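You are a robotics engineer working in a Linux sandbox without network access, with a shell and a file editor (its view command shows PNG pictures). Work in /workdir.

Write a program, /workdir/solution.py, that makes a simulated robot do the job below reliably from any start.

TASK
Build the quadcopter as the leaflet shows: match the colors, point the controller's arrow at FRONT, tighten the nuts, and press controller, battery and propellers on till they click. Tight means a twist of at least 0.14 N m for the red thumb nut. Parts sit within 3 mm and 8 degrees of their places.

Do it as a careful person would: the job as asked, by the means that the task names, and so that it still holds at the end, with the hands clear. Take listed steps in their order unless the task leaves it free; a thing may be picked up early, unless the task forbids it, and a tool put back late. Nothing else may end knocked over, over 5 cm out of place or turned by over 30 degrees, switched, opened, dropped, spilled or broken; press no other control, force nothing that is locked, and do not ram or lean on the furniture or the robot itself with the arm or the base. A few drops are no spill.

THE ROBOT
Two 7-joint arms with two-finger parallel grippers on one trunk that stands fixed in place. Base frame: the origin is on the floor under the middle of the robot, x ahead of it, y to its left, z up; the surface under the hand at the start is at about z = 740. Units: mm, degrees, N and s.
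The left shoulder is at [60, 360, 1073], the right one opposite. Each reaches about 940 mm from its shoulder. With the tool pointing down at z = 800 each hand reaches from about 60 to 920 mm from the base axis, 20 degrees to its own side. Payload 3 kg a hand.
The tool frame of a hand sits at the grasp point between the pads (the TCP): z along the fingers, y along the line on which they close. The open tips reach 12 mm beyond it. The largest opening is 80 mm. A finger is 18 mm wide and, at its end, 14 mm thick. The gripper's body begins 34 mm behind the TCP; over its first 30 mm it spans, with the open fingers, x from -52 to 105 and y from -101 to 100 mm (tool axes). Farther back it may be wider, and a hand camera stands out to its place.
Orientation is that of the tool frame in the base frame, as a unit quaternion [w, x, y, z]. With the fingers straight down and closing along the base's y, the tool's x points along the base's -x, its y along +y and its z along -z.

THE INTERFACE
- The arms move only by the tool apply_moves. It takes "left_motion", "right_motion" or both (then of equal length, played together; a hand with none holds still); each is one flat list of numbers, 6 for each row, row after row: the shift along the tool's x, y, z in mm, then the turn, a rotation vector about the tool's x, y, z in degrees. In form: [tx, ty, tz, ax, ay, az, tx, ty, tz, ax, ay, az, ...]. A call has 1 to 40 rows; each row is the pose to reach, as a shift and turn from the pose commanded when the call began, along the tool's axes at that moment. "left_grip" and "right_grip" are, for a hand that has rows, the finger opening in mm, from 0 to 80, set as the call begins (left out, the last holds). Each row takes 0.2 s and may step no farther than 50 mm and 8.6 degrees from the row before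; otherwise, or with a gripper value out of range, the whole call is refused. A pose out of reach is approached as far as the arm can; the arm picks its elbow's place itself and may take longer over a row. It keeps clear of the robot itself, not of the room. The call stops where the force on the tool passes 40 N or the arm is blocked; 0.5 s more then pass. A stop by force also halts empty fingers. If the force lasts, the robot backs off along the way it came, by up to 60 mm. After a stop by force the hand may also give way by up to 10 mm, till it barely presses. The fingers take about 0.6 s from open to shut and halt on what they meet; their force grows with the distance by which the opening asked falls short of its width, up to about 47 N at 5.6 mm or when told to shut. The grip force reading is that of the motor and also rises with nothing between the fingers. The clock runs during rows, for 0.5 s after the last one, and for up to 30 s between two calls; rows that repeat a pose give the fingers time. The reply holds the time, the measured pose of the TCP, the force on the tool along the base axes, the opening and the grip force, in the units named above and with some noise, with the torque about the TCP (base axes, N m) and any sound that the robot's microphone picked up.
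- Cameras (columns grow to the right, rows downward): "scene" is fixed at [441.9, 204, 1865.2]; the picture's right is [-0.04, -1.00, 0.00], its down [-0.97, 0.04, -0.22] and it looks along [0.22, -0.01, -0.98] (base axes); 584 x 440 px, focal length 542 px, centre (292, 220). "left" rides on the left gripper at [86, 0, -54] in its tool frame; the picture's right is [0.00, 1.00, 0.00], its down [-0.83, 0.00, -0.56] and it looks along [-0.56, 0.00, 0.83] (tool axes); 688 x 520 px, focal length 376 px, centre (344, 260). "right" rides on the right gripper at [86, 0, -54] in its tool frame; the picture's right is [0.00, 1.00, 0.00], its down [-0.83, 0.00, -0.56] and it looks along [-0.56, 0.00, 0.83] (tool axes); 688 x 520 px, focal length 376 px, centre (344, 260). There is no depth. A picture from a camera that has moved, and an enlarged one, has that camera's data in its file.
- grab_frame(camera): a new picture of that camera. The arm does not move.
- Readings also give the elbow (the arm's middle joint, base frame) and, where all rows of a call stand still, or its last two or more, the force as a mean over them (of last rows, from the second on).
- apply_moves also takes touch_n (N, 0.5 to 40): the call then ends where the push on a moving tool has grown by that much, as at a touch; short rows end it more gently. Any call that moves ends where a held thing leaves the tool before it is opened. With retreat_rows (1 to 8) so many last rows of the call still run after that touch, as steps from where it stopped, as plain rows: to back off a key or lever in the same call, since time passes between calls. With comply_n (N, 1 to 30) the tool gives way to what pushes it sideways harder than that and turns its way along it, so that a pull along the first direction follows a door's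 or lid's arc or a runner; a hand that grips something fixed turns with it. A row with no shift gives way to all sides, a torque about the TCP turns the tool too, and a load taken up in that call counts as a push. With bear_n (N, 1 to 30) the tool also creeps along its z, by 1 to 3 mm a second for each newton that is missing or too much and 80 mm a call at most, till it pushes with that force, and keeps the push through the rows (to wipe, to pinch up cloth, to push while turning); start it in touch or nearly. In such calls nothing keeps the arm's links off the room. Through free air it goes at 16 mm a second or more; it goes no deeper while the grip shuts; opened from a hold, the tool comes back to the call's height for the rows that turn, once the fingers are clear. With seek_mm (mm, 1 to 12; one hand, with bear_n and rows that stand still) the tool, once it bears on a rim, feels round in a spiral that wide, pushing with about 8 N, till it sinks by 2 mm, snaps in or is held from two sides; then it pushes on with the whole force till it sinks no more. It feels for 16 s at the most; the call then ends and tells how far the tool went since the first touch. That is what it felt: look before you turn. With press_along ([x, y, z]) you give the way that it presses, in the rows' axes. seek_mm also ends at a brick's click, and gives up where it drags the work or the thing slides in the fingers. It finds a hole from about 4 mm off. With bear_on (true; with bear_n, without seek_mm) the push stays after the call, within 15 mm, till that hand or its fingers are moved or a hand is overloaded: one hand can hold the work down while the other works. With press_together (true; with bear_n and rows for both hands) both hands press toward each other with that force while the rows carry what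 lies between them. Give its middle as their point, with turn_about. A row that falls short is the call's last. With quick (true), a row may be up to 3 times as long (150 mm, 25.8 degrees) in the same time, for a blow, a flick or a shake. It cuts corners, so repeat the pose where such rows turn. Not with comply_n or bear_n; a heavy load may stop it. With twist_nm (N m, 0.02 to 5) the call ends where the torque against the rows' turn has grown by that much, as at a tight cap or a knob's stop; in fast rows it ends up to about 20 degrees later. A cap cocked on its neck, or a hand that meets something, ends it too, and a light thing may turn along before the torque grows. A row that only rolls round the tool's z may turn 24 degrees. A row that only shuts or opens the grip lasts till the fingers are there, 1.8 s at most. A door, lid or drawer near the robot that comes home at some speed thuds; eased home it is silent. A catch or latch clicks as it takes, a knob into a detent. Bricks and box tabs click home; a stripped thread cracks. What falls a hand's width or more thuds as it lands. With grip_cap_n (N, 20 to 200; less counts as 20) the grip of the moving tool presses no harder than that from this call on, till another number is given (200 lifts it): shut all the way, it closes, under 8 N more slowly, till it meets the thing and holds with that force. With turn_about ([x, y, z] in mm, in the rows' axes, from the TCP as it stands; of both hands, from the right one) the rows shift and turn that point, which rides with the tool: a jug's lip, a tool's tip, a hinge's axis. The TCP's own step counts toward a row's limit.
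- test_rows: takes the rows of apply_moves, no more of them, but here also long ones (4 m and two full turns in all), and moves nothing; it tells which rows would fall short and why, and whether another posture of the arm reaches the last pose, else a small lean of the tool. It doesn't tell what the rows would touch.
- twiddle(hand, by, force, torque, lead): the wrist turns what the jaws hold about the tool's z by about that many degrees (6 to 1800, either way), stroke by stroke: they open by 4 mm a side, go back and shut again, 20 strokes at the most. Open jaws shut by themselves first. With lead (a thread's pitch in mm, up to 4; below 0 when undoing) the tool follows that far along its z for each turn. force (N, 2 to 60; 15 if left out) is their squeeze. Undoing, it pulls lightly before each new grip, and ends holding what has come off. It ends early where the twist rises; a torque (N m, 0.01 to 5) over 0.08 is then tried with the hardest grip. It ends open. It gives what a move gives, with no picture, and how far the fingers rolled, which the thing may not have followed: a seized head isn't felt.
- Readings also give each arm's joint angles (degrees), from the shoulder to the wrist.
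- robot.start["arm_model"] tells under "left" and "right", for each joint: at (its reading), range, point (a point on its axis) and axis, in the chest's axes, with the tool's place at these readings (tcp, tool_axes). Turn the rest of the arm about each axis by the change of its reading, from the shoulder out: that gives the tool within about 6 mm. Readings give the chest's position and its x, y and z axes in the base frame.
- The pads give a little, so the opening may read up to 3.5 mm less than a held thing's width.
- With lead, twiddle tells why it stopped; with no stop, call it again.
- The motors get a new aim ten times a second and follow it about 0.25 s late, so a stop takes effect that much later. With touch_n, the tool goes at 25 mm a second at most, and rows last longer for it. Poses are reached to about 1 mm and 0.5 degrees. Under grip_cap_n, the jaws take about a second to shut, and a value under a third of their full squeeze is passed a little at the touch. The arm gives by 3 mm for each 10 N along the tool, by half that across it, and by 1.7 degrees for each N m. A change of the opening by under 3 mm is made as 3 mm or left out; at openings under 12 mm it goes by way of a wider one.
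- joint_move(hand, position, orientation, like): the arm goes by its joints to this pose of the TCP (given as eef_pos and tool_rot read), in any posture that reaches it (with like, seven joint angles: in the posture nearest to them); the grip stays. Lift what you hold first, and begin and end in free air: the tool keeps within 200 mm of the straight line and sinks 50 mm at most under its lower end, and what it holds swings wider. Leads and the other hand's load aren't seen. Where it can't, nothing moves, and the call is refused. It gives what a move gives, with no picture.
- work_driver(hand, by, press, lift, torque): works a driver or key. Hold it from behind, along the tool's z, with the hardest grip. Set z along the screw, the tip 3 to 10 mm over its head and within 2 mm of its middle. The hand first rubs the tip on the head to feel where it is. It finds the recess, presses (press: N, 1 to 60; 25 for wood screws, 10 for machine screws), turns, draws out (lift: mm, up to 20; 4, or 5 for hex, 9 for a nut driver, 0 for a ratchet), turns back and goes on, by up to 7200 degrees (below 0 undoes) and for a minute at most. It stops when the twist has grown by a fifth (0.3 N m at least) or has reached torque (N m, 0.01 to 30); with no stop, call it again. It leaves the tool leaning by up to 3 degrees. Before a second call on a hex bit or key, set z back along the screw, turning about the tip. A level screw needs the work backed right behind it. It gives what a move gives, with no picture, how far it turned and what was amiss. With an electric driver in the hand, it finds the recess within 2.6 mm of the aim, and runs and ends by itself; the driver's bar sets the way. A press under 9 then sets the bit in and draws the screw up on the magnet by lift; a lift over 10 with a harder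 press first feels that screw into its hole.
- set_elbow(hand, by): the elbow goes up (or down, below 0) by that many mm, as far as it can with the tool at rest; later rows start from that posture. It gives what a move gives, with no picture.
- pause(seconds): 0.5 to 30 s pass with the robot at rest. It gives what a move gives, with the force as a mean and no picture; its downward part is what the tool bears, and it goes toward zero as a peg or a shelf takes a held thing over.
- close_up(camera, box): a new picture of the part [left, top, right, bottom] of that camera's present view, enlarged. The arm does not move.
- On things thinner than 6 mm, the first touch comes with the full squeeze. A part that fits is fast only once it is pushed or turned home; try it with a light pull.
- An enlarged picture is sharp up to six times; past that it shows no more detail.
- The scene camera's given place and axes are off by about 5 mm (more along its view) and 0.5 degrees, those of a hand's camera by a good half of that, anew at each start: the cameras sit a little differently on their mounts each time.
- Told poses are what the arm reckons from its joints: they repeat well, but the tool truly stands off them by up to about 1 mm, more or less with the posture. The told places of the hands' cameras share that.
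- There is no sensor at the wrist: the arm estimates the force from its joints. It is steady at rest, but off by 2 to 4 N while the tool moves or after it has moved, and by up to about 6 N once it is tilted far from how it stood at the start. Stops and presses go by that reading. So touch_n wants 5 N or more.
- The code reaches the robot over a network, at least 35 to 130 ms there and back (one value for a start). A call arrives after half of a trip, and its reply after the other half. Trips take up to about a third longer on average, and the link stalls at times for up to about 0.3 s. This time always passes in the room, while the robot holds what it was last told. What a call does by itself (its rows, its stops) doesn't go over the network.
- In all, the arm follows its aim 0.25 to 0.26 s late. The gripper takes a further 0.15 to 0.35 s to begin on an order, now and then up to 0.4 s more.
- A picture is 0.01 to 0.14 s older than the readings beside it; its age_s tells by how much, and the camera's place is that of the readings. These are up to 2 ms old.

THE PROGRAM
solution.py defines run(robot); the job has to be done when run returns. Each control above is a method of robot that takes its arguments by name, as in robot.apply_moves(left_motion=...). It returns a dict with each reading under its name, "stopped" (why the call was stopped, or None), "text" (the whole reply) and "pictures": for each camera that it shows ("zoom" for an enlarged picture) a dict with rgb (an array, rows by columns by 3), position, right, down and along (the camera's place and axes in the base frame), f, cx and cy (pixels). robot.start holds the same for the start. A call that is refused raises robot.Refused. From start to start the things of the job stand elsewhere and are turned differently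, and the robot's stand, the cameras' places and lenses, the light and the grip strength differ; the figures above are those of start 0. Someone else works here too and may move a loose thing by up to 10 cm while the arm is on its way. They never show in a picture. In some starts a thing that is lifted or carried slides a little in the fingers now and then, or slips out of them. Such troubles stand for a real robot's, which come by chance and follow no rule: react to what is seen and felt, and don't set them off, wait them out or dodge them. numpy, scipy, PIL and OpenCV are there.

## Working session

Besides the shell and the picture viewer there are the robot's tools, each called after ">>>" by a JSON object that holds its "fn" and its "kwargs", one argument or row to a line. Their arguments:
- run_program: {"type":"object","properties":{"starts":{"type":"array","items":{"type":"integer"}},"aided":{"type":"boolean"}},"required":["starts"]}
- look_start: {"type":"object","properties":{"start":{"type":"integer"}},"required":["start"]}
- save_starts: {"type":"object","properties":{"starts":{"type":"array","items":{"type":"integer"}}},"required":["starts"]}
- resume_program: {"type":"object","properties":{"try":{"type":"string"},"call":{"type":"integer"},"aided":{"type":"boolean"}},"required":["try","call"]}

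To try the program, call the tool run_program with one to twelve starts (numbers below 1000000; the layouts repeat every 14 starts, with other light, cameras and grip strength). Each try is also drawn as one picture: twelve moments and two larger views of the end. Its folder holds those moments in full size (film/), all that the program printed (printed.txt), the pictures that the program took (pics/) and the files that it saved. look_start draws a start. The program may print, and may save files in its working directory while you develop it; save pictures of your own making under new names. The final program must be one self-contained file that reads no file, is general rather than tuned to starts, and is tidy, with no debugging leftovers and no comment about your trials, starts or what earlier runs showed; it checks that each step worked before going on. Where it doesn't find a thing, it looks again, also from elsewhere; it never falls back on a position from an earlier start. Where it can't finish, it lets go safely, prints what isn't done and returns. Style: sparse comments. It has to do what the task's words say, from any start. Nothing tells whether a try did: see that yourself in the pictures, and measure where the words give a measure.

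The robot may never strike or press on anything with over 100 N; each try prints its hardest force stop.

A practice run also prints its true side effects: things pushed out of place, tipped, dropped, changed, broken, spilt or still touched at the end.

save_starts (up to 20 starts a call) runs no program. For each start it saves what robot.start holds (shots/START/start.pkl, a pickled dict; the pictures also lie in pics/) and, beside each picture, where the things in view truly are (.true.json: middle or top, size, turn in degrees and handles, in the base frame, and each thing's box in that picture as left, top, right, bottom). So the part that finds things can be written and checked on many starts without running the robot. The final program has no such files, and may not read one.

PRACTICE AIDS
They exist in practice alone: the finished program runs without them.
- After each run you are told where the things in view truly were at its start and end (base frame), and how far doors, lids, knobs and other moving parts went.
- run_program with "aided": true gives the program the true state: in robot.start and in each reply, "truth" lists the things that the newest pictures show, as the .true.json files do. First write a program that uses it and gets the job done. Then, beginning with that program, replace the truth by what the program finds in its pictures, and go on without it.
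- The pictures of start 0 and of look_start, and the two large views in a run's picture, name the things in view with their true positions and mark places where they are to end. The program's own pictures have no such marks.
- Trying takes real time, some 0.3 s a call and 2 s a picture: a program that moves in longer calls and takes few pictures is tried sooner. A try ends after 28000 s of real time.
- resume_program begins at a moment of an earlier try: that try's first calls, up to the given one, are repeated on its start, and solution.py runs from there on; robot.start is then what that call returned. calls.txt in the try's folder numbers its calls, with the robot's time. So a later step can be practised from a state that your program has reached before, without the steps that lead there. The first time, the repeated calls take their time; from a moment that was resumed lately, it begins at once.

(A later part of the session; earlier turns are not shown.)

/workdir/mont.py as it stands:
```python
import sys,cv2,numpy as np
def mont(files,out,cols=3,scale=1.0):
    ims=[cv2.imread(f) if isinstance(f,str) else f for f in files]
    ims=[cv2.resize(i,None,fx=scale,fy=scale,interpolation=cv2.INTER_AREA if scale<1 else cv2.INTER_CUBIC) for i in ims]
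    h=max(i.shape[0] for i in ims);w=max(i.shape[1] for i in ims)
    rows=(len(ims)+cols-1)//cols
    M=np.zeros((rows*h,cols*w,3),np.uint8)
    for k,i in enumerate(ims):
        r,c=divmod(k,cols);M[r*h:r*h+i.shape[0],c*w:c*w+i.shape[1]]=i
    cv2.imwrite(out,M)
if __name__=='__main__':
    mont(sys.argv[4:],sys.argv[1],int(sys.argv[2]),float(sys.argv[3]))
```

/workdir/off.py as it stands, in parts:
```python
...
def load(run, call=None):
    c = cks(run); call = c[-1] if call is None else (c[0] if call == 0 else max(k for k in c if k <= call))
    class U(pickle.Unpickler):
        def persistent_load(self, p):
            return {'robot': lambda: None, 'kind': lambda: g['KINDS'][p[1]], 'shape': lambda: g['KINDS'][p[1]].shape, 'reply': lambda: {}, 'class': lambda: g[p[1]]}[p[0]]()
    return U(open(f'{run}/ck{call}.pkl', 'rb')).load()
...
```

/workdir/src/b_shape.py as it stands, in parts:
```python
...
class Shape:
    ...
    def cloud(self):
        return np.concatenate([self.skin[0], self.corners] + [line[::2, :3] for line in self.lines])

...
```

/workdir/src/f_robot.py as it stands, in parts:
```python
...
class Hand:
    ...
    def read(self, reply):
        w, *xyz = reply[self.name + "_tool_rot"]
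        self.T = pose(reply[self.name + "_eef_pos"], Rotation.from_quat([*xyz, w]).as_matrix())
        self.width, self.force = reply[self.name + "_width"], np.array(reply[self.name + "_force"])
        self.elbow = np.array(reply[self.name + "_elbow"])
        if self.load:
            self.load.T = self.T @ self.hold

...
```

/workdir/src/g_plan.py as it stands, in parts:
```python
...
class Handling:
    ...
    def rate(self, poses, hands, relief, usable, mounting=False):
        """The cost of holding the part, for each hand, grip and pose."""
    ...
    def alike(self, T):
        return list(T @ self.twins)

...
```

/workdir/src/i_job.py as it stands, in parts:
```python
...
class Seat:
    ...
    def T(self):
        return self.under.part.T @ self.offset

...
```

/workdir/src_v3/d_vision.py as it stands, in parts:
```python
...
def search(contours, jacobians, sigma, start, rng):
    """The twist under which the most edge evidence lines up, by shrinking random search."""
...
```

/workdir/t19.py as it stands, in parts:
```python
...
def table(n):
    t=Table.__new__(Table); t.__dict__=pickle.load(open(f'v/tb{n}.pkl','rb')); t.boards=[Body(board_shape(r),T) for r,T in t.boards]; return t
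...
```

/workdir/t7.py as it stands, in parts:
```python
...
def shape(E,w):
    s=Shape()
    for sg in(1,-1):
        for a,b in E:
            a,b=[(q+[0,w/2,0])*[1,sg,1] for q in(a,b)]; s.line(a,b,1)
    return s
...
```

```bash
cd /workdir && grep -h "shove\|seek" runs/027_start*/dev.txt | cut -c1-170; echo; grep -v "out of reach, approached\|  reg\|  hold \|turn \|twist\|holds\|  grip\|  in \|check\|  pick" runs/027_start65/dev.txt | cut -c1-170 | head -100
```

```text
[521 822s 1314 c125]   seek [-0.43 -0.1   4.77  0.    1.18 -0.  ] [ 4.3 -3.   8.6]
[954 1482s 4059 c144]   shove held [ 1.87  1.54 -1.7 ] [-1.6 -0.8  6.3] snap
[1738 3225s 5872 c835]   shove held [ 2.12  0.68 -1.75] [1.3 0.1 5.4] 
[1744 3234s 5898 c835]   shove [0.6 0.2 0.6] [-0.8  2.9  1. ] snap
[942 1642s 4112 c213]   seek [ 0.25  0.08  0.54  0.11 -0.51  1.29] [-2.   0.8  1.9]
[1058 1808s 4360 c231]   shove held [ 1.72  1.29 -1.95] [-0.6  0.3  2.2] 
[1064 1817s 4384 c232]   shove [0.6 0.6 1.5] [0.2 0.  1.4] snap

[30 30s 38 c1] mount left [ 0.  -0.6 -0.3 -0.  -0.   0. ] 0.92
[30 30s 38 c1] mount right [-2.2  0.4  2.7 -0.  -0.  -0. ] 0.93
[30 30s 181 c45] survey [('orange a', 0.78, 89), ('blue pro', 0.58, 89), ('spacer', 0.79, 89)] []
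[39 80s 218 c47] examine plate [732.  44. 773.] [(array([732.,  45., 773.]), 0.94, 0)]
[40 82s 220 c47] site 11.9 2.5 [690.   0.]
[51 99s 238 c49]    said ['stopped in row 11 (left hand): the held thing left the tool; the commanded pose is now the measured one']
[51 99s 238 c49] TROUBLE the plate slipped out of the fingers
[82 148s 307 c58] survey [('orange a', 0.77, 90), ('spacer', 0.8, 89), ('blue pro', 0.6, 91)] []
[92 181s 340 c60] examine plate [710.  27. 773.] [(array([710.,  27., 773.]), 0.93, 0)]
[93 184s 343 c60] site inf 2.5 [690.   0.]
[108 201s 368 c61]   put 1.2 [1.3 0.9 1.9] 0
[117 214s 387 c63] examine plate [691.   0. 773.] [(array([691.,   0., 773.]), 0.94, 0)]
[118 216s 390 c63] site 2.5 2.5 [690.   0.]
[118 216s 404 c74] plan blue arm left 0.7 True [689. 399. 767.] 14 17.8 tilts 14 0
[150 276s 475 c76] plan blue arm left 2.5 True [817. 314. 777.] 0 17.8 tilts 0 0
[177 308s 528 c86] plan orange arm left 3.8 False [866. 373. 764.] 19 27.6 tilts 3 8
[196 350s 574 c86]   put 0.6 [1.1 1.4 2. ] 14
[209 370s 592 c88] examine orange arm [ 698. -123.  759.] [(array([ 698., -123.,  760.]), 0.7, 14)]
[210 372s 594 c88] plan orange arm right 0.2 True [ 698. -123.  760.] 14 17.8 tilts 14 0
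[239 410s 656 c95] plan orange arm left 18.7 False [920. 180. 753.] 90 11.7 tilts 38 31
[257 446s 693 c95]   put 0.3 [ 0.9  1.3 -0.2] 97
[266 460s 707 c96] examine orange arm [655. 495. 753.] [(array([655., 496., 753.]), 0.78, 97)]
[267 462s 714 c101] plan orange arm left 8.3 False [655. 496. 753.] 97 27.6 tilts 29 68
[284 496s 752 c101]   put 0.5 [-0.7  1.1  2.8] 14
[294 515s 772 c103] examine orange arm [655. 495. 759.] [(array([655., 495., 759.]), 0.78, 14)]
[295 518s 774 c103] plan orange arm left 1.7 True [655. 495. 759.] 14 17.8 tilts 7 8
[324 553s 827 c105] plan controller left 0.0 True [695. 193. 754.] 0 39.4 tilts 0 0
[348 582s 870 c107]   press 15 [ 0.69 -0.54  2.  ] [-8.5  4.8 14.5] 
[349 584s 875 c107]    said ['heard: snap']
[349 584s 875 c107]   press 30 [ 0.71 -0.21  1.4 ] [-14.7   8.   29.6] snap
[355 590s 887 c111] plan spacer left 0.8 True [685. 285. 758.] 0 12.9 tilts 0 0
[383 632s 942 c115] plan spacer left 0.8 True [660. 353. 758.] 0 12.9 tilts 0 0
[410 665s 989 c118] plan spacer left 1.1 True [787. 427. 750.] 0 12.9 tilts 7 7
[441 708s 1080 c143] plan spacer left 23.4 False [871. 437. 747.] 91 12.9 tilts 12 7
[459 764s 1132 c143]   put 0.6 [ 0.9  0.3 -0.2] 90
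[468 776s 1144 c144] examine spacer [724. 525. 746.] [(array([728., 528., 747.]), 1.07, 92)]
[469 778s 1169 c165] plan spacer left 14.9 False [728. 528. 747.] 92 12.9 tilts 4 0
[484 817s 1204 c165]   put 0.4 [1.8 0.8 1.3] 90
[493 829s 1215 c166] examine spacer [655. 496. 746.] [(array([655., 496., 747.]), 1.04, 90)]
[494 831s 1238 c188] plan spacer left 14.9 False [655. 496. 747.] 90 12.9 tilts 4 0
[509 869s 1273 c188]   put 0.8 [0.1 1.1 3.4] 90
[518 881s 1285 c189] examine spacer [655. 495. 746.] [(array([656., 496., 747.]), 1.08, 91)]
[519 883s 1308 c211] plan spacer left 14.9 False [656. 496. 747.] 91 12.9 tilts 3 0
[535 923s 1344 c211]   put 0.8 [-1.2  0.5  1.3] 90
[544 934s 1357 c212] examine spacer [655. 495. 746.] [(array([652., 493., 747.]), 0.78, 92)]
[545 936s 1379 c232] plan spacer left 14.9 False [652. 493. 747.] 92 12.9 tilts 5 0
[561 976s 1415 c234]   put 0.3 [0.7 2.  0.3] 90
[570 988s 1426 c234] examine spacer [656. 495. 746.] [(array([653., 494., 747.]), 1.05, 89)]
[571 990s 1451 c257] plan spacer left 14.9 False [653. 494. 747.] 89 12.9 tilts 5 0
[586 1032s 1489 c258]   put 0.8 [1.4 2.1 2.4] 90
[595 1043s 1500 c259] examine spacer [655. 495. 746.] [(array([656., 496., 747.]), 1.08, 91)]
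[596 1045s 1522 c280] plan spacer left 14.9 False [656. 496. 747.] 91 12.9 tilts 4 0
[611 1083s 1557 c280]   put 0.6 [1.8 2.2 0.4] 90
[620 1095s 1569 c281] examine spacer [655. 496. 746.] [(array([653., 495., 747.]), 0.8, 89)]
[621 1097s 1594 c302] plan spacer left 14.9 False [653. 495. 747.] 89 12.9 tilts 4 0
[637 1137s 1629 c302]   put 0.9 [1.1 0.3 0. ] 90
[646 1148s 1640 c303] examine spacer [655. 494. 746.] [(array([655., 494., 746.]), 1.04, 90)]
[647 1150s 1662 c324] plan spacer left 14.9 False [655. 494. 746.] 90 12.9 tilts 5 0
[662 1188s 1696 c325]   put 0.9 [-1.5  1.6  2.8] 90
[671 1200s 1708 c325] examine spacer [655. 495. 746.] [(array([657., 496., 747.]), 1.08, 91)]
[672 1202s 1730 c346] plan spacer left 14.9 False [657. 496. 747.] 91 12.9 tilts 4 0
[688 1241s 1762 c346]   put 0.9 [-0.5  2.   1.4] 90
[697 1253s 1774 c347] examine spacer [655. 495. 746.] [(array([656., 495., 747.]), 1.05, 90)]
[698 1254s 1797 c369] plan spacer left 14.9 False [656. 495. 747.] 90 12.9 tilts 4 0
[713 1294s 1830 c369]   put 0.9 [0.9 1.  2.1] 90
[722 1305s 1842 c370] examine spacer [656. 495. 746.] [(array([655., 494., 746.]), 1.03, 90)]
[723 1307s 1864 c390] plan spacer left 14.9 False [655. 494. 746.] 90 12.9 tilts 3 0
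[738 1345s 1897 c391]   put 1.0 [ 0.9 -0.8  0.2] 90
[747 1357s 1909 c392] examine spacer [655. 495. 746.] [(array([655., 495., 746.]), 1.04, 90)]
[748 1359s 1933 c414] plan spacer left 14.9 False [655. 495. 746.] 90 12.9 tilts 3 0
[764 1400s 1969 c415]   put 1.0 [ 0.5  2.2 -1.7] 90
[773 1412s 1980 c416] examine spacer [655. 495. 746.] [(array([657., 496., 746.]), 1.02, 90)]
[774 1414s 2005 c439] plan spacer left 14.9 False [657. 496. 746.] 90 12.9 tilts 3 0
[790 1456s 2043 c440]   put 1.0 [-0.7  1.1  1.9] 90
[799 1467s 2055 c440] examine spacer [656. 495. 746.] [(array([655., 494., 746.]), 0.72, 90)]
[800 1469s 2081 c465] plan spacer left 14.9 False [655. 494. 746.] 90 12.9 tilts 4 0
[814 1510s 2117 c466]    said ['stopped in row 2 (left hand): the held thing left the tool; the commanded pose is now the measured one']
[814 1510s 2117 c466] TROUBLE the spacer slipped out of the fingers
[845 1542s 2161 c475] survey [('blue pro', 0.61, 90), ('spacer', 0.76, 90)] []
[846 1552s 2191 c497] plan spacer left 15.0 False [656. 497. 746.] 90 12.9 tilts 8 7
[862 1594s 2227 c498]   put 0.5 [-1.4  0.3  1.3] 90
[871 1606s 2239 c499] examine spacer [656. 494. 746.] [(array([656., 494., 747.]), 1.03, 90)]
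[872 1608s 2263 c521] plan spacer left 15.0 False [656. 494. 747.] 90 12.9 tilts 8 7
[887 1647s 2297 c521]   put 0.3 [ 0.7  0.7 -1.3] 90
[896 1658s 2310 c522] examine spacer [656. 495. 746.] [(array([657., 496., 747.]), 1.06, 89)]
[897 1660s 2333 c544] plan spacer left 15.1 False [657. 496. 747.] 91 12.9 tilts 9 7
[912 1701s 2370 c544]   put 0.1 [-0.6  2.2 -1.2] 90
[921 1712s 2382 c545] examine spacer [655. 495. 746.] [(array([657., 497., 747.]), 1.05, 89)]
[922 1714s 2406 c567] plan spacer left 15.0 False [657. 497. 747.] 91 12.9 tilts 9 7
[937 1754s 2442 c567]   put -0.1 [ 0.   0.4 -1.2] 90
[946 1765s 2454 c568] examine spacer [655. 495. 745.] [(array([653., 494., 747.]), 0.73, 89)]
[947 1767s 2479 c592] plan spacer left 15.4 False [653. 494. 747.] 89 12.9 tilts 15 15
[952 1796s 2522 c615] plan spacer left 15.1 False [654. 495. 746.] 90 12.9 tilts 7 7
[963 1834s 2556 c616]    said ['stopped in row 22 (left hand): the held thing left the tool; the commanded pose is now the measured one']
[963 1834s 2556 c616] TROUBLE the spacer slipped out of the fingers
[997 1880s 2609 c625] survey [('blue pro', 0.62, 88), ('spacer', 0.87, 91)] []
[998 1889s 2650 c659] plan spacer left 21.5 False [655. 508. 739.] 91 19.6 tilts 1 7
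[1003 1926s 2696 c681] plan spacer left 15.1 False [657. 508. 746.] 89 12.9 tilts 7 0
[1018 1969s 2735 c681]   put 0.7 [-1.3  1.1  1. ] 90
[1027 1984s 2749 c682] examine spacer [655. 495. 746.] [(array([655., 495., 746.]), 1.01, 90)]
```

```bash
cd /workdir && grep -v "out of reach, approached\|  reg\|  hold \|turn \|twist\|holds\|  grip\|  in \|check\|  pick" runs/027_start65/dev.txt | cut -c1-170 | sed -n '101,200p' | grep -v "nut\|^ \[" | head -70; cat off.py; ls runs/027_start65/ck4*
```

```text
[1028 1986s 2773 c704] plan spacer left 14.9 False [655. 495. 746.] 90 12.9 tilts 2 0
[1045 2031s 2817 c705]   put 0.8 [-0.4  1.7  1.3] 90
[1055 2046s 2832 c706] examine spacer [655. 495. 746.] [(array([656., 493., 746.]), 0.98, 90)]
[1056 2048s 2855 c728] plan spacer left 14.9 False [656. 493. 746.] 90 12.9 tilts 2 0
[1073 2092s 2900 c729]   put 0.7 [-0.7 -0.3  0.1] 90
[1083 2107s 2915 c730] examine spacer [655. 495. 746.] [(array([657., 491., 747.]), 0.97, 91)]
[1084 2109s 2939 c752] plan spacer left 14.9 False [657. 491. 747.] 91 12.9 tilts 3 0
[1101 2155s 2982 c753]   put 0.9 [ 0.1 -0.3  0.3] 90
[1110 2170s 2998 c754] examine spacer [655. 495. 746.] [(array([653., 499., 747.]), 0.99, 92)]
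[1111 2171s 3021 c777] plan spacer left 9.7 False [653. 499. 747.] 88 12.9 tilts 28 51
[1128 2224s 3073 c777]   put 1.0 [-0.3  1.   0.6] 9
[1137 2239s 3087 c778] examine spacer [655. 495. 751.] [(array([656., 498., 750.]), 0.97, 0)]
[1138 2241s 3089 c778] plan spacer left 0.8 True [656. 498. 750.] 0 12.9 tilts 0 0
[1168 2281s 3144 c781] plan deck right 0.0 True [ 679. -251.  754.] 0 40.6 tilts 0 0
[1187 2312s 3176 c782]    said ['heard: thud', 'stopped in row 10 (left hand): the held thing left the tool; the commanded pose is now the measured one']
[1187 2312s 3176 c782] TROUBLE the deck slipped out of the fingers
[1220 2369s 3236 c791] survey [('blue pro', 0.59, 91)] []
[1221 2379s 3243 c791] plan deck right 0.0 True [ 682. -206.  754.] 0 40.6 tilts 0 0
[1363 2582s 3541 c811] brace right -1.7 [ True False False False] [[  0.17   0.58  -0.79]
[1434 2711s 4049 c813] brace right -1.9 [ True False False] [[ -0.17   0.69  -0.71]
[1501 2834s 4541 c815] brace left -1.7 [False  True] [[  0.14  -0.59  -0.79]
[1564 2964s 5066 c817] brace left -0.9 [ True] [[ -0.19  -0.58  -0.79]
[1623 3082s 5555 c820] plan battery right 0.0 True [ 674. -334.  759.] 0 33.6 tilts 0 0
[1669 3139s 5707 c825]    said ['heard: snap']
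[1669 3139s 5707 c825]   press 15 [ 0.04  0.18 -0.75] [-2.7 -3.9 11.2] snap
[1683 3158s 5732 c828] examine blue propeller [ 788. -445.  755.] [(array([ 787., -446.,  757.]), 0.47, 89)]
[1684 3160s 5737 c830] plan orange propeller right 2.0 True [ 805. -310.  756.] 0 13.7 tilts 0 0
[1706 3187s 5781 c832]   press 15 [0.81 0.08 0.78] [-3.4 -1.9 14.2] 
[1707 3189s 5793 c832]    said ['heard: snap']
[1707 3189s 5793 c832]   press 30 [ 2.35  0.66 -0.62] [-5.8 -4.3 28.2] snap
[1713 3196s 5808 c833] plan blue propeller right 2.0 True [ 809. -252.  756.] 0 13.7 tilts 0 0
[1736 3222s 5854 c835]   press 15 [ 0.31 -0.23  1.05] [-5.  -2.2 14.5] 
[1737 3224s 5865 c835]   press 30 [ 0.91  0.29 -0.35] [-8.  -4.4 29.7] 
[1738 3225s 5872 c835]    said ['stopped in row 4 (left hand): the force on the tool passed its limit at 40 N (the readings are from after the stop); the commanded pose i
[1738 3225s 5872 c835]   shove held [ 2.12  0.68 -1.75] [1.3 0.1 5.4] 
[1744 3234s 5898 c835]    said ['heard: snap', 'stopped in row 9 (left hand): the force on the tool passed its limit at 44 N (the readings are from after the stop); the c
[1744 3234s 5898 c835]   shove [0.6 0.2 0.6] [-0.8  2.9  1. ] snap
[1749 3240s 5922 c851] plan orange propeller right 5.1 False [ 802. -369.  756.] 0 13.7 tilts 0 0
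[1764 3274s 5955 c851]   put -0.3 [ 0.7  0.8 -0.3] 0
[1774 3286s 5968 c852] examine orange propeller [ 655. -557.  747.] [(array([ 656., -558.,  748.]), 0.88, 0)]
[1775 3288s 5969 c852] plan orange propeller right 1.1 True [ 656. -558.  748.] 0 13.7 tilts 0 0
[1798 3315s 6024 c853]   press 15 [0.6  0.91 0.92] [-2.1 -3.1 14.7] 
[1799 3317s 6036 c853]    said ['heard: snap']
[1799 3317s 6036 c853]   press 30 [ 1.43  2.15 -0.27] [-6.5 -7.  31.1] snap
[1805 3324s 6062 c862] plan blue propeller right 19.2 False [ 787. -446.  757.] 89 16.8 tilts 7 0
[1812 3343s 6086 c870] plan blue propeller right 19.9 False [ 788. -445.  755.] 92 16.8 tilts 2 15
[1828 3367s 6119 c871]   put 4.4 [0.5 0.8 2. ] 90
[1837 3383s 6134 c872] examine blue propeller [ 656. -558.  750.] [(array([ 651., -555.,  747.]), 0.68, 89)]
[1838 3385s 6144 c880] plan blue propeller right 13.9 False [ 651. -555.  747.] 89 13.7 tilts 14 45
[1854 3419s 6185 c880]   put 0.3 [0.1 1.7 1.8] 30
[1864 3433s 6200 c881] examine blue propeller [ 655. -558.  751.] [(array([ 661., -565.,  748.]), 0.97, 0)]
[1865 3435s 6210 c889] plan blue propeller right 6.3 True [ 661. -565.  748.] 0 13.7 tilts 22 22
[1892 3481s 6281 c891]   press 15 [0.52 0.86 0.76] [-2.7 -2.1 13.9] 
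[1893 3483s 6293 c891]    said ['heard: snap']
[1893 3483s 6293 c891]   press 30 [ 2.43  1.64 -1.09] [-7.3 -3.5 29.4] snap
[1909 3513s 6327 c892] END mem 427
"""offline access to checkpoints: g, job = off.load('runs/020_start17', call or None)"""
import os
os.environ['OMP_NUM_THREADS'] = os.environ['OPENBLAS_NUM_THREADS'] = '1'
import pickle, glob, re, dev, numpy as np
np.set_printoptions(suppress=True, linewidth=200, precision=2)
g = dev.load()
g.setdefault('note', lambda *a: None); g.setdefault('show', lambda *a: None)
def cks(run): return sorted(int(re.search(r'ck(\d+)', f).group(1)) for f in glob.glob(run + '/ck*.pkl'))
def load(run, call=None):
    c = cks(run); call = c[-1] if call is None else (c[0] if call == 0 else max(k for k in c if k <= call))
    class U(pickle.Unpickler):
        def persistent_load(self, p):
            return {'robot': lambda: None, 'kind': lambda: g['KINDS'][p[1]], 'shape': lambda: g['KINDS'][p[1]].shape, 'reply': lambda: {}, 'class': lambda: g[p[1]]}[p[0]]()
    return U(open(f'{run}/ck{call}.pkl', 'rb')).load()
def why(job, part):
    H = g['HANDLING'][part.kind]; G, width, _, final, _ = H.grips; relief = job.relief(part)
    poses = np.array(H.alike(part.T))
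    down, level = -poses[:, 2, :3] @ G[:, :3, 2].T, np.abs(poses[:, 2, :3] @ G[:, :3, 1].T)
    p, k = np.nonzero((down > 0.2) & (level < 0.4)); T = poses[p] @ G[k]
    reach = np.max([h.margin(T) for h in job.hands], 0)
    for w in sorted(set(width)):
        i = np.flatnonzero(width[k] == w)
        if len(i):
            jaw = relief.gaps(T[i], g['jaw_points'](w), 2)[0]; palm = relief.gaps(T[i], g['PALM_POINTS'], 5)[0]; r = reach[i] > 0
            print(f'   w{w} n{len(i)} reach {r.sum()} (best {reach[i].max():.0f}) jaw {(jaw > .9).sum()} palm {(palm > 3).sum()} r&j {(r & (jaw > .9)).sum()} r&p {(r & (palm > 3)).sum()} all {(r & (jaw > .9) & (palm > 3)).sum()}; best jaw in reach {jaw[r].max(initial=-99):.1f}')
def picture(job, path, *without):
    import cv2
    m = job.relief(*without).maps[2] - job.table.z
    im = cv2.applyColorMap(np.clip(np.sqrt(np.maximum(m, 0)) * 16, 0, 255).astype(np.uint8), cv2.COLORMAP_TURBO)
    im[np.kron(job.table.inset, np.ones((2, 2))) < 0] //= 2
    cv2.imwrite(path, im[::-1, ::-1][40:-20])
import json
from PIL import Image
def pics(run):
    """call number -> picture file, from calls.txt"""
    calls = [int(l.split()[0]) for l in open(run + '/calls.txt') if 'grab_frame' in l or 'close_up' in l]
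    files = sorted(glob.glob(run + '/pics/*.png'), key=lambda f: int(os.path.basename(f).split('_')[0]))
    files = [f for f in files if not os.path.basename(f).startswith('000_')]
    return dict(zip(calls[::-1], files[::-1]))
def tools(run, upto):
    """both hands' poses and widths after a call, from trace.txt"""
    out = {}
    for l in open(run + '/trace.txt'):
        if int(l.split()[0]) > upto: break
        m = re.search(r"-> \[(.*?)\] yaw (\S+) lean \[(.*?)\] w (\S+)", l)
        if m:
            R = g['twist'](np.r_[0, 0, 0, [float(v) for v in m[3].split()], 0])[:3, :3] @ g['turn'](g['Z'], float(m[2])) @ g['DOWN']
            out['left' if 'left' in l[:l.index('->')] else 'right'] = g['pose']([float(v) for v in m[1].split(',')], R), float(m[4])
    return out
def view(run, job, call):
    f = pics(run)[call]; j = json.load(open(f[:-3] + 'json'))
    name = re.search(r"'camera': '(\w+)'", [l for l in open(run + '/trace.txt') if l.startswith(f'{call} ')][0])[1]
    for h in job.hands: h.T, h.width = tools(run, call).get(h.name, (h.T, h.width))
    return job.hands[name == 'right'].view(dict(rgb=np.array(Image.open(f).convert('RGB')), f=j['f'], cx=j['cx'], cy=j['cy']))
def draw(views, bodies, path, crop=None, scale=1, others=()):
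    import cv2
    ims = []
    for v in views:
        im = cv2.resize(np.clip(v.rgb * 0.95, 0, 255).astype(np.uint8)[..., ::-1], None, fx=scale, fy=scale, interpolation=cv2.INTER_CUBIC)
        for b in bodies:
            c = g['Contour'](b, v, list(bodies) + list(others), 1)
            for u in c.uv if c.count else []: cv2.circle(im, tuple(np.rint((u + 0.5) * scale - 0.5).astype(int).tolist()), int(scale > 1.5), (0, 255, 255), -1)
        if crop:
            x, y = (np.clip(v.project(bodies[0].middle), crop, v.size - crop) * scale).astype(int); r = int(crop * scale)
            im = im[y - r:y + r, x - r:x + r]
        ims.append(im)
    H = min(i.shape[0] for i in ims)
    cv2.imwrite(path, np.hstack([i[:H] for i in ims]))
runs/027_start65/ck40.pkl
runs/027_start65/ck410.pkl
runs/027_start65/ck441.pkl
runs/027_start65/ck462.pkl
runs/027_start65/ck469.pkl
runs/027_start65/ck487.pkl
runs/027_start65/ck494.pkl
```

```bash
cd /workdir && cat > t33.py <<'E'
import off, numpy as np, time
g=off.g
job=off.load('runs/027_start65',494)
part=[p for p in job.loose if p.kind is g['SPACER']][0]
print(part.T, job.table.z, part.cloud[:,2].min())
H=g['HANDLING'][part.kind]; G,width,effort,final,firm=H.grips
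relief=job.relief(part)
seats=[s.T for s in job.steps[2] if s.part is None]
def show(T,tag):
    starts=np.array(H.alike(T))
    take=H.rate(starts,job.hands,relief,firm)
    ok=np.argwhere(np.isfinite(take[0]))
    tl=np.array([180-g['tilt'](starts[k]@G[gg]) for gg,k in ok])
    # tilt along the axis
    ax=np.array([abs((starts[k]@G[gg])[:3,2]@T[:3,2]) for gg,k in ok])
    print(tag,len(ok),'max axial tilt',np.degrees(np.arcsin(ax.max())) if len(ok) else None, 'low',(g['apply'](T,part.shape.cloud))[:,2].min().round(2))
    for gg in sorted(set(ok[ax>0.35][:,0])):
        k=take[0,gg].argmin(); print('    grip',gg,width[gg],G[gg][:3,3].round(1),G[gg][:3,2].round(2),round(take[0,gg,k],2),round(effort[gg],2), round(180-g['tilt'](starts[k]@G[gg])))
show(part.T,'seen')
plan=g['plan_carry'](part,seats,job.hands,relief,relief,[],True)
print(plan.cost, plan.goal)
show(plan.goal,'ideal')
for dz in (0.5,1,2): show(g['shifted'](part.T,dz*g['Z']),f'seen+{dz}')
E
python3 t33.py
```

```text
[[ -0.86   0.05  -0.5  659.87]
 [ -0.5    0.04   0.86 487.74]
 [  0.07   1.    -0.01 746.59]
 [  0.     0.     0.     1.  ]] 739.9157260470785 739.9301650303538
seen 1448 max axial tilt 14.999999999999996 low 739.93
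14.89859939379977 [[ -0.     0.87  -0.5  659.97]
 [ -0.     0.5    0.87 486.4 ]
 [  1.     0.     0.   746.42]
 [  0.     0.     0.     1.  ]]
ideal 1848 max axial tilt 30.000000000000043 low 739.92
    grip 99 12.9 [ 9.5  0.  20.5] [-0.87  0.   -0.5 ] 1.56 1.6 30
    grip 108 12.9 [ 9.2  0.  18.8] [-0.92  0.   -0.38] 0.64 0.95 22
    grip 111 12.9 [10.2  0.  19.2] [-0.92  0.   -0.38] 0.25 1.6 22
    grip 180 12.9 [ 9.2  0.  11.2] [-0.92  0.    0.38] 0.64 0.95 22
    grip 183 12.9 [10.2  0.  10.8] [-0.92  0.    0.38] 0.25 1.6 22
    grip 195 12.9 [9.5 0.  9.5] [-0.87  0.    0.5 ] 0.87 1.6 30
    grip 387 12.9 [-9.5  0.   9.5] [0.87 0.   0.5 ] 1.56 1.6 30
    grip 396 12.9 [-9.2  0.  11.2] [0.92 0.   0.38] 0.64 0.95 22
    grip 399 12.9 [-10.2   0.   10.8] [0.92 0.   0.38] 0.25 1.6 22
    grip 468 12.9 [-9.2  0.  18.8] [ 0.92  0.   -0.38] 0.64 0.95 22
    grip 471 12.9 [-10.2   0.   19.2] [ 0.92  0.   -0.38] 0.25 1.6 22
    grip 483 12.9 [-9.5  0.  20.5] [ 0.87  0.   -0.5 ] 0.87 1.6 30
    grip 675 12.9 [ 9.5  0.  20.5] [-0.87  0.   -0.5 ] 0.87 1.6 30
    grip 684 12.9 [ 9.2  0.  18.8] [-0.92  0.   -0.38] 0.64 0.95 22
    grip 687 12.9 [10.2  0.  19.2] [-0.92  0.   -0.38] 0.25 1.6 22
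    grip 756 12.9 [ 9.2  0.  11.2] [-0.92  0.    0.38] 0.64 0.95 22
    grip 759 12.9 [10.2  0.  10.8] [-0.92  0.    0.38] 0.25 1.6 22
    grip 771 12.9 [9.5 0.  9.5] [-0.87  0.    0.5 ] 1.56 1.6 30
    grip 963 12.9 [-9.5  0.   9.5] [0.87 0.   0.5 ] 0.87 1.6 30
    grip 972 12.9 [-9.2  0.  11.2] [0.92 0.   0.38] 0.64 0.95 22
    grip 975 12.9 [-10.2   0.   10.8] [0.92 0.   0.38] 0.25 1.6 22
    grip 1044 12.9 [-9.2  0.  18.8] [ 0.92  0.   -0.38] 0.64 0.95 22
    grip 1047 12.9 [-10.2   0.   19.2] [ 0.92  0.   -0.38] 0.25 1.6 22
    grip 1059 12.9 [-9.5  0.  20.5] [ 0.87  0.   -0.5 ] 1.56 1.6 30
    grip 1251 12.9 [ 9.5  0.  15.5] [-0.87  0.   -0.5 ] 1.56 2.0 30
    grip 1260 12.9 [ 9.2  0.  13.8] [-0.92  0.   -0.38] 0.64 1.35 22
    grip 1263 12.9 [10.2  0.  14.2] [-0.92  0.   -0.38] 0.25 2.0 22
    grip 1332 12.9 [9.2 0.  6.2] [-0.92  0.    0.38] 0.64 1.35 22
    grip 1335 12.9 [10.2  0.   5.8] [-0.92  0.    0.38] 0.25 2.0 22
    grip 1347 12.9 [9.5 0.  4.5] [-0.87  0.    0.5 ] 0.87 2.0 30
    grip 1539 12.9 [-9.5  0.   4.5] [0.87 0.   0.5 ] 1.56 2.0 30
    grip 1548 12.9 [-9.2  0.   6.2] [0.92 0.   0.38] 0.64 1.35 22
    grip 1551 12.9 [-10.2   0.    5.8] [0.92 0.   0.38] 0.25 2.0 22
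    grip 1620 12.9 [-9.2  0.  13.8] [ 0.92  0.   -0.38] 0.64 1.35 22
    grip 1623 12.9 [-10.2   0.   14.2] [ 0.92  0.   -0.38] 0.25 2.0 22
    grip 1635 12.9 [-9.5  0.  15.5] [ 0.87  0.   -0.5 ] 0.87 2.0 30
    grip 1827 12.9 [ 9.5  0.  15.5] [-0.87  0.   -0.5 ] 0.87 2.0 30
    grip 1836 12.9 [ 9.2  0.  13.8] [-0.92  0.   -0.38] 0.64 1.35 22
    grip 1839 12.9 [10.2  0.  14.2] [-0.92  0.   -0.38] 0.25 2.0 22
    grip 1908 12.9 [9.2 0.  6.2] [-0.92  0.    0.38] 0.64 1.35 22
    grip 1911 12.9 [10.2  0.   5.8] [-0.92  0.    0.38] 0.25 2.0 22
    grip 1923 12.9 [9.5 0.  4.5] [-0.87  0.    0.5 ] 1.56 2.0 30
    grip 2115 12.9 [-9.5  0.   4.5] [0.87 0.   0.5 ] 0.87 2.0 30
    grip 2124 12.9 [-9.2  0.   6.2] [0.92 0.   0.38] 0.64 1.35 22
    grip 2127 12.9 [-10.2   0.    5.8] [0.92 0.   0.38] 0.25 2.0 22
    grip 2196 12.9 [-9.2  0.  13.8] [ 0.92  0.   -0.38] 0.64 1.35 22
    grip 2199 12.9 [-10.2   0.   14.2] [ 0.92  0.   -0.38] 0.25 2.0 22
    grip 2211 12.9 [-9.5  0.  15.5] [ 0.87  0.   -0.5 ] 1.56 2.0 30
seen+0.5 1984 max axial tilt 22.500000000000004 low 740.43
    grip 111 12.9 [10.2  0.  19.2] [-0.92  0.   -0.38] 0.8 1.6 23
    grip 183 12.9 [10.2  0.  10.8] [-0.92  0.    0.38] 0.71 1.6 22
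    grip 399 12.9 [-10.2   0.   10.8] [0.92 0.   0.38] 0.76 1.6 23
    grip 471 12.9 [-10.2   0.   19.2] [ 0.92  0.   -0.38] 0.67 1.6 22
    grip 687 12.9 [10.2  0.  19.2] [-0.92  0.   -0.38] 0.67 1.6 22
    grip 759 12.9 [10.2  0.  10.8] [-0.92  0.    0.38] 0.76 1.6 23
    grip 975 12.9 [-10.2   0.   10.8] [0.92 0.   0.38] 0.71 1.6 22
    grip 1047 12.9 [-10.2   0.   19.2] [ 0.92  0.   -0.38] 0.8 1.6 23
    grip 1263 12.9 [10.2  0.  14.2] [-0.92  0.   -0.38] 0.78 2.0 23
    grip 1335 12.9 [10.2  0.   5.8] [-0.92  0.    0.38] 0.69 2.0 22
    grip 1551 12.9 [-10.2   0.    5.8] [0.92 0.   0.38] 0.78 2.0 23
    grip 1623 12.9 [-10.2   0.   14.2] [ 0.92  0.   -0.38] 0.69 2.0 22
    grip 1839 12.9 [10.2  0.  14.2] [-0.92  0.   -0.38] 0.69 2.0 22
    grip 1911 12.9 [10.2  0.   5.8] [-0.92  0.    0.38] 0.78 2.0 23
    grip 2127 12.9 [-10.2   0.    5.8] [0.92 0.   0.38] 0.69 2.0 22
    grip 2199 12.9 [-10.2   0.   14.2] [ 0.92  0.   -0.38] 0.78 2.0 23
seen+1 1984 max axial tilt 22.500000000000004 low 740.93
    grip 111 12.9 [10.2  0.  19.2] [-0.92  0.   -0.38] 0.55 1.6 23
    grip 183 12.9 [10.2  0.  10.8] [-0.92  0.    0.38] 0.46 1.6 22
    grip 399 12.9 [-10.2   0.   10.8] [0.92 0.   0.38] 0.51 1.6 23
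    grip 471 12.9 [-10.2   0.   19.2] [ 0.92  0.   -0.38] 0.42 1.6 22
    grip 687 12.9 [10.2  0.  19.2] [-0.92  0.   -0.38] 0.42 1.6 22
    grip 759 12.9 [10.2  0.  10.8] [-0.92  0.    0.38] 0.51 1.6 23
    grip 975 12.9 [-10.2   0.   10.8] [0.92 0.   0.38] 0.46 1.6 22
    grip 1047 12.9 [-10.2   0.   19.2] [ 0.92  0.   -0.38] 0.55 1.6 23
    grip 1263 12.9 [10.2  0.  14.2] [-0.92  0.   -0.38] 0.53 2.0 23
    grip 1335 12.9 [10.2  0.   5.8] [-0.92  0.    0.38] 0.44 2.0 22
    grip 1551 12.9 [-10.2   0.    5.8] [0.92 0.   0.38] 0.53 2.0 23
    grip 1623 12.9 [-10.2   0.   14.2] [ 0.92  0.   -0.38] 0.44 2.0 22
    grip 1839 12.9 [10.2  0.  14.2] [-0.92  0.   -0.38] 0.44 2.0 22
    grip 1911 12.9 [10.2  0.   5.8] [-0.92  0.    0.38] 0.53 2.0 23
    grip 2127 12.9 [-10.2   0.    5.8] [0.92 0.   0.38] 0.44 2.0 22
    grip 2199 12.9 [-10.2   0.   14.2] [ 0.92  0.   -0.38] 0.53 2.0 23
seen+2 2464 max axial tilt 30.00000000000001 low 741.93
    grip 99 12.9 [ 9.5  0.  20.5] [-0.87  0.   -0.5 ] 1.44 1.6 31
    grip 108 12.9 [ 9.2  0.  18.8] [-0.92  0.   -0.38] 0.51 0.95 23
    grip 111 12.9 [10.2  0.  19.2] [-0.92  0.   -0.38] 0.27 1.6 23
    grip 180 12.9 [ 9.2  0.  11.2] [-0.92  0.    0.38] 0.43 0.95 22
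    grip 183 12.9 [10.2  0.  10.8] [-0.92  0.    0.38] 0.25 1.6 22
    grip 195 12.9 [9.5 0.  9.5] [-0.87  0.    0.5 ] 0.66 1.6 30
    grip 387 12.9 [-9.5  0.   9.5] [0.87 0.   0.5 ] 1.39 1.6 31
    grip 396 12.9 [-9.2  0.  11.2] [0.92 0.   0.38] 0.47 0.95 23
    grip 399 12.9 [-10.2   0.   10.8] [0.92 0.   0.38] 0.27 1.6 23
    grip 468 12.9 [-9.2  0.  18.8] [ 0.92  0.   -0.38] 0.39 0.95 22
    grip 471 12.9 [-10.2   0.   19.2] [ 0.92  0.   -0.38] 0.25 1.6 22
    grip 483 12.9 [-9.5  0.  20.5] [ 0.87  0.   -0.5 ] 0.61 1.6 30
    grip 675 12.9 [ 9.5  0.  20.5] [-0.87  0.   -0.5 ] 0.61 1.6 30
    grip 684 12.9 [ 9.2  0.  18.8] [-0.92  0.   -0.38] 0.39 0.95 22
    grip 687 12.9 [10.2  0.  19.2] [-0.92  0.   -0.38] 0.25 1.6 22
    grip 756 12.9 [ 9.2  0.  11.2] [-0.92  0.    0.38] 0.47 0.95 23
    grip 759 12.9 [10.2  0.  10.8] [-0.92  0.    0.38] 0.27 1.6 23
    grip 771 12.9 [9.5 0.  9.5] [-0.87  0.    0.5 ] 1.39 1.6 31
    grip 963 12.9 [-9.5  0.   9.5] [0.87 0.   0.5 ] 0.66 1.6 30
    grip 972 12.9 [-9.2  0.  11.2] [0.92 0.   0.38] 0.43 0.95 22
    grip 975 12.9 [-10.2   0.   10.8] [0.92 0.   0.38] 0.25 1.6 22
    grip 1044 12.9 [-9.2  0.  18.8] [ 0.92  0.   -0.38] 0.51 0.95 23
    grip 1047 12.9 [-10.2   0.   19.2] [ 0.92  0.   -0.38] 0.27 1.6 23
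    grip 1059 12.9 [-9.5  0.  20.5] [ 0.87  0.   -0.5 ] 1.44 1.6 31
    grip 1251 12.9 [ 9.5  0.  15.5] [-0.87  0.   -0.5 ] 1.42 2.0 31
    grip 1260 12.9 [ 9.2  0.  13.8] [-0.92  0.   -0.38] 0.49 1.35 23
    grip 1263 12.9 [10.2  0.  14.2] [-0.92  0.   -0.38] 0.27 2.0 23
    grip 1332 12.9 [9.2 0.  6.2] [-0.92  0.    0.38] 0.41 1.35 22
    grip 1335 12.9 [10.2  0.   5.8] [-0.92  0.    0.38] 0.25 2.0 22
    grip 1347 12.9 [9.5 0.  4.5] [-0.87  0.    0.5 ] 0.64 2.0 30
    grip 1539 12.9 [-9.5  0.   4.5] [0.87 0.   0.5 ] 1.42 2.0 31
    grip 1548 12.9 [-9.2  0.   6.2] [0.92 0.   0.38] 0.49 1.35 23
    grip 1551 12.9 [-10.2   0.    5.8] [0.92 0.   0.38] 0.27 2.0 23
    grip 1620 12.9 [-9.2  0.  13.8] [ 0.92  0.   -0.38] 0.41 1.35 22
    grip 1623 12.9 [-10.2   0.   14.2] [ 0.92  0.   -0.38] 0.25 2.0 22
    grip 1635 12.9 [-9.5  0.  15.5] [ 0.87  0.   -0.5 ] 0.63 2.0 30
    grip 1827 12.9 [ 9.5  0.  15.5] [-0.87  0.   -0.5 ] 0.63 2.0 30
    grip 1836 12.9 [ 9.2  0.  13.8] [-0.92  0.   -0.38] 0.41 1.35 22
    grip 1839 12.9 [10.2  0.  14.2] [-0.92  0.   -0.38] 0.25 2.0 22
    grip 1908 12.9 [9.2 0.  6.2] [-0.92  0.    0.38] 0.49 1.35 23
    grip 1911 12.9 [10.2  0.   5.8] [-0.92  0.    0.38] 0.27 2.0 23
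    grip 1923 12.9 [9.5 0.  4.5] [-0.87  0.    0.5 ] 1.42 2.0 31
    grip 2115 12.9 [-9.5  0.   4.5] [0.87 0.   0.5 ] 0.64 2.0 30
    grip 2124 12.9 [-9.2  0.   6.2] [0.92 0.   0.38] 0.41 1.35 22
    grip 2127 12.9 [-10.2   0.    5.8] [0.92 0.   0.38] 0.25 2.0 22
    grip 2196 12.9 [-9.2  0.  13.8] [ 0.92  0.   -0.38] 0.49 1.35 23
    grip 2199 12.9 [-10.2   0.   14.2] [ 0.92  0.   -0.38] 0.27 2.0 23
    grip 2211 12.9 [-9.5  0.  15.5] [ 0.87  0.   -0.5 ] 1.42 2.0 31
```

```bash
cd /workdir && R=runs/027_start62; python3 mont.py v/a.png 3 0.95 $R/s0645_reg.jpg $R/s0707_reg.jpg $R/s0716_lost.jpg 2>&1 || ls $R/s06[3-5]*; grep "reg \[" $R/dev.txt | awk -F'[[ ]' '$2>=620 && $2<=1200' | cut -c1-120 | head -30
```

```text
[620 1023s 1453 c163]   reg [0.75, 0.78] [0.62, 0.76] [-0.2 -0.5 -0.4 -0.   0.  -0.1]
[627 1031s 1469 c164]   reg [0.79, 0.76] [0.72, 0.77] [-0.1  0.4  0.3 -0.  -0.1 -0.1]
[636 1048s 1484 c165]   reg [0.62] [] [ 0.9 -0.5  1.3  0.1 -0.2 -0. ]
[645 1066s 1545 c165]   reg [0.74] [0.6] [-0.5  0.2 -1.5 -0.   0.1  0. ]
[699 1158s 1843 c168]   reg [0.66, 0.67] [] [11.  -6.6 -0.   0.2  0.1  8.3]
[707 1178s 1861 c171]   reg [0.53] [] [-0.9 -0.7  1.1  0.2  0.1 -1.4]
[751 1243s 1987 c175]   reg [0.68, 0.7] [] [-1.3 -1.4 -0.4 -0.1 -0.2  0.9]
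[758 1261s 2005 c178]   reg [0.61] [] [-0.8 -0.7  1.  -0.2  0.   0.1]
[767 1279s 2068 c178]   reg [0.75] [0.63] [-0.3  0.3 -1.5 -0.  -0.1 -0.1]
[823 1383s 2351 c182]   reg [0.66, 0.64] [] [ 5.2 11.9 -0.5 -0.   0.1 -5.4]
[833 1413s 2382 c185]   reg [0.53] [] [-1.2 -1.1  1.7 -0.2 -0.1 -0.2]
[841 1430s 2444 c185]   reg [0.74] [0.54] [-0.4  0.4 -1.4  0.   0.  -0.8]
[887 1489s 2574 c188]   reg [0.62, 0.65] [] [ 0.7 12.1 -0.3  0.1  0.  -5.5]
[898 1514s 2595 c191]   reg [0.7] [] [ 1.5 -0.9  1.5  0.1  0.   0.2]
[946 1588s 2716 c193]   reg [0.71, 0.66] [] [-1.3  1.  -1.3 -0.1 -0.1 -0.1]
[953 1606s 2732 c196]   reg [0.6] [] [-0.9 -0.9  1.4  0.  -0.2  0.5]
[962 1624s 2793 c197]   reg [0.74] [0.63] [-0.2  0.9 -1.5 -0.1  0.2 -0.6]
[999 1678s 3030 c198]   reg [0.73] [] [ 1.3 -0.8  1.5  0.  -0.1 -0.8]
[1007 1695s 3083 c199]   reg [0.69] [0.8] [-2.1  1.2 -1.1  0.2  0.2 -0.3]
[1059 1808s 3606 c201]   reg [0.74] [] [-0.9  0.1  0.6 -0.1  0.  -2. ]
[1066 1820s 3634 c201]   reg [0.79] [0.76] [ 0.9 -1.2  0.2 -0.3 -0.2  0.2]
[1125 1931s 4129 c203]   reg [0.74] [] [-0.4  0.2 -0.8  0.3  0.1  0.2]
[1132 1943s 4157 c204]   reg [0.73] [0.69] [ 0.3 -0.2  0.8 -0.1 -0.1  0. ]
[1196 2072s 4696 c206]   reg [0.72] [0.95] [ 0.3 -1.  -1.4  0.1 -0.3 -0.5]
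[1200 2075s 4708 c207]   reg [0.71, 0.74] [0.9, 0.65] [-0.5  0.1  0.1  0.1  0.1  0.1]
```

View /workdir/v/a.png

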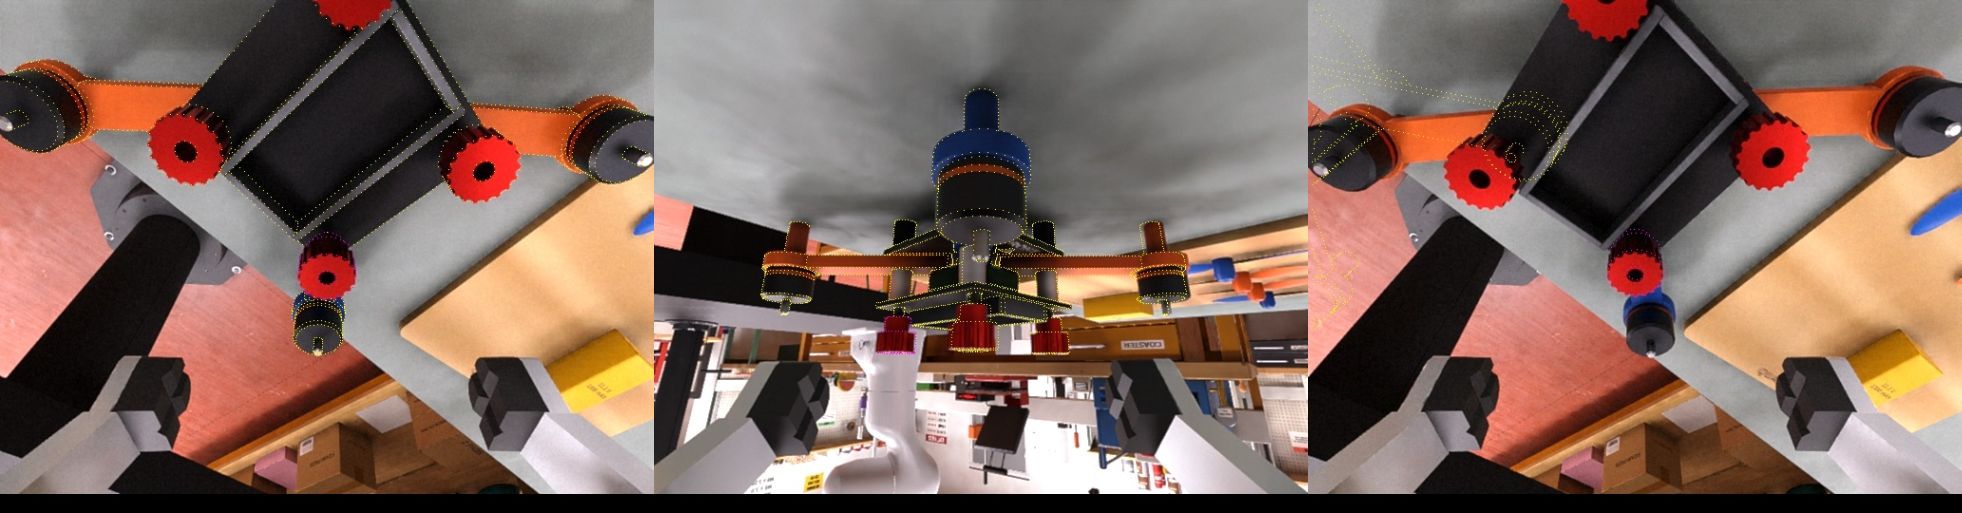

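```bash
cd /workdir && cat > t34.py <<'E'
import sys,glob,re,numpy as np
for d in sorted(glob.glob(f'runs/{sys.argv[1]}_*')):
    out=[];cur=[];idle=None;last=None
    for l in open(d+'/dev.txt'):
        if 'twist [' in l: last=np.array([float(v) for v in l.split('twist [')[1].split(']')[0].split()]); 
        m=re.search(r' turn (\d+) (\d+) (\S+) (True|False)',l)
        if m and last is not None and int(m[1])>2130:
            cur.append(f"{m[1]}:{last[1:].mean()-float(m[3]):.2f}")
            if m[4]=='True': out.append(' '.join(cur)); cur=[]
    print(d[-3:],' | '.join(out))
E
python3 t34.py 027
cat > t35.py <<'E'
"""montage of the views after the controller's mount and at the end"""
import sys,glob,re,cv2
from mont import mont
ims=[]
for d in sorted(glob.glob(f'runs/{sys.argv[1]}_*')):
    L=open(d+'/dev.txt').read().split('\n')
    i=[k for k,l in enumerate(L) if 'plan controller' in l]
    if not i: continue
    n=[int(l[1:].split()[0]) for l in L[i[-1]:] if ' check ' in l][0]
    im=cv2.imread(f'{d}/s{n:04d}_reg.jpg')[:520,:688].copy(); cv2.putText(im,d[-3:],(10,40),0,1.4,(255,255,255),3); ims.append(im)
mont(ims,'v/a.png',4,0.6)
E
python3 t35.py 027
```

```text
t56 2194:0.08 2258:0.17 | 2194:0.19 | 2194:0.24 | 2194:0.18
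t58 2194:0.19 | 2194:0.10 2258:0.25 | 2194:0.28 | 2194:0.14
t62 2194:0.12 | 2194:0.19 | 2194:0.11 2258:0.19 | 2194:0.12
t63 
t64 2194:0.21 | 2194:0.06 2258:0.19 | 2194:0.19 | 2194:0.07 2258:0.02 2322:-0.01 2386:0.00 2450:0.05 2514:0.23
t65 2194:0.06 2258:0.20 | 2194:0.08 2258:0.22 | 2194:0.29 | 2194:0.15
t67 
t68 2194:0.10 2258:0.25 | 2194:0.18 | 2194:0.18 | 2194:-0.10 2258:0.14
```

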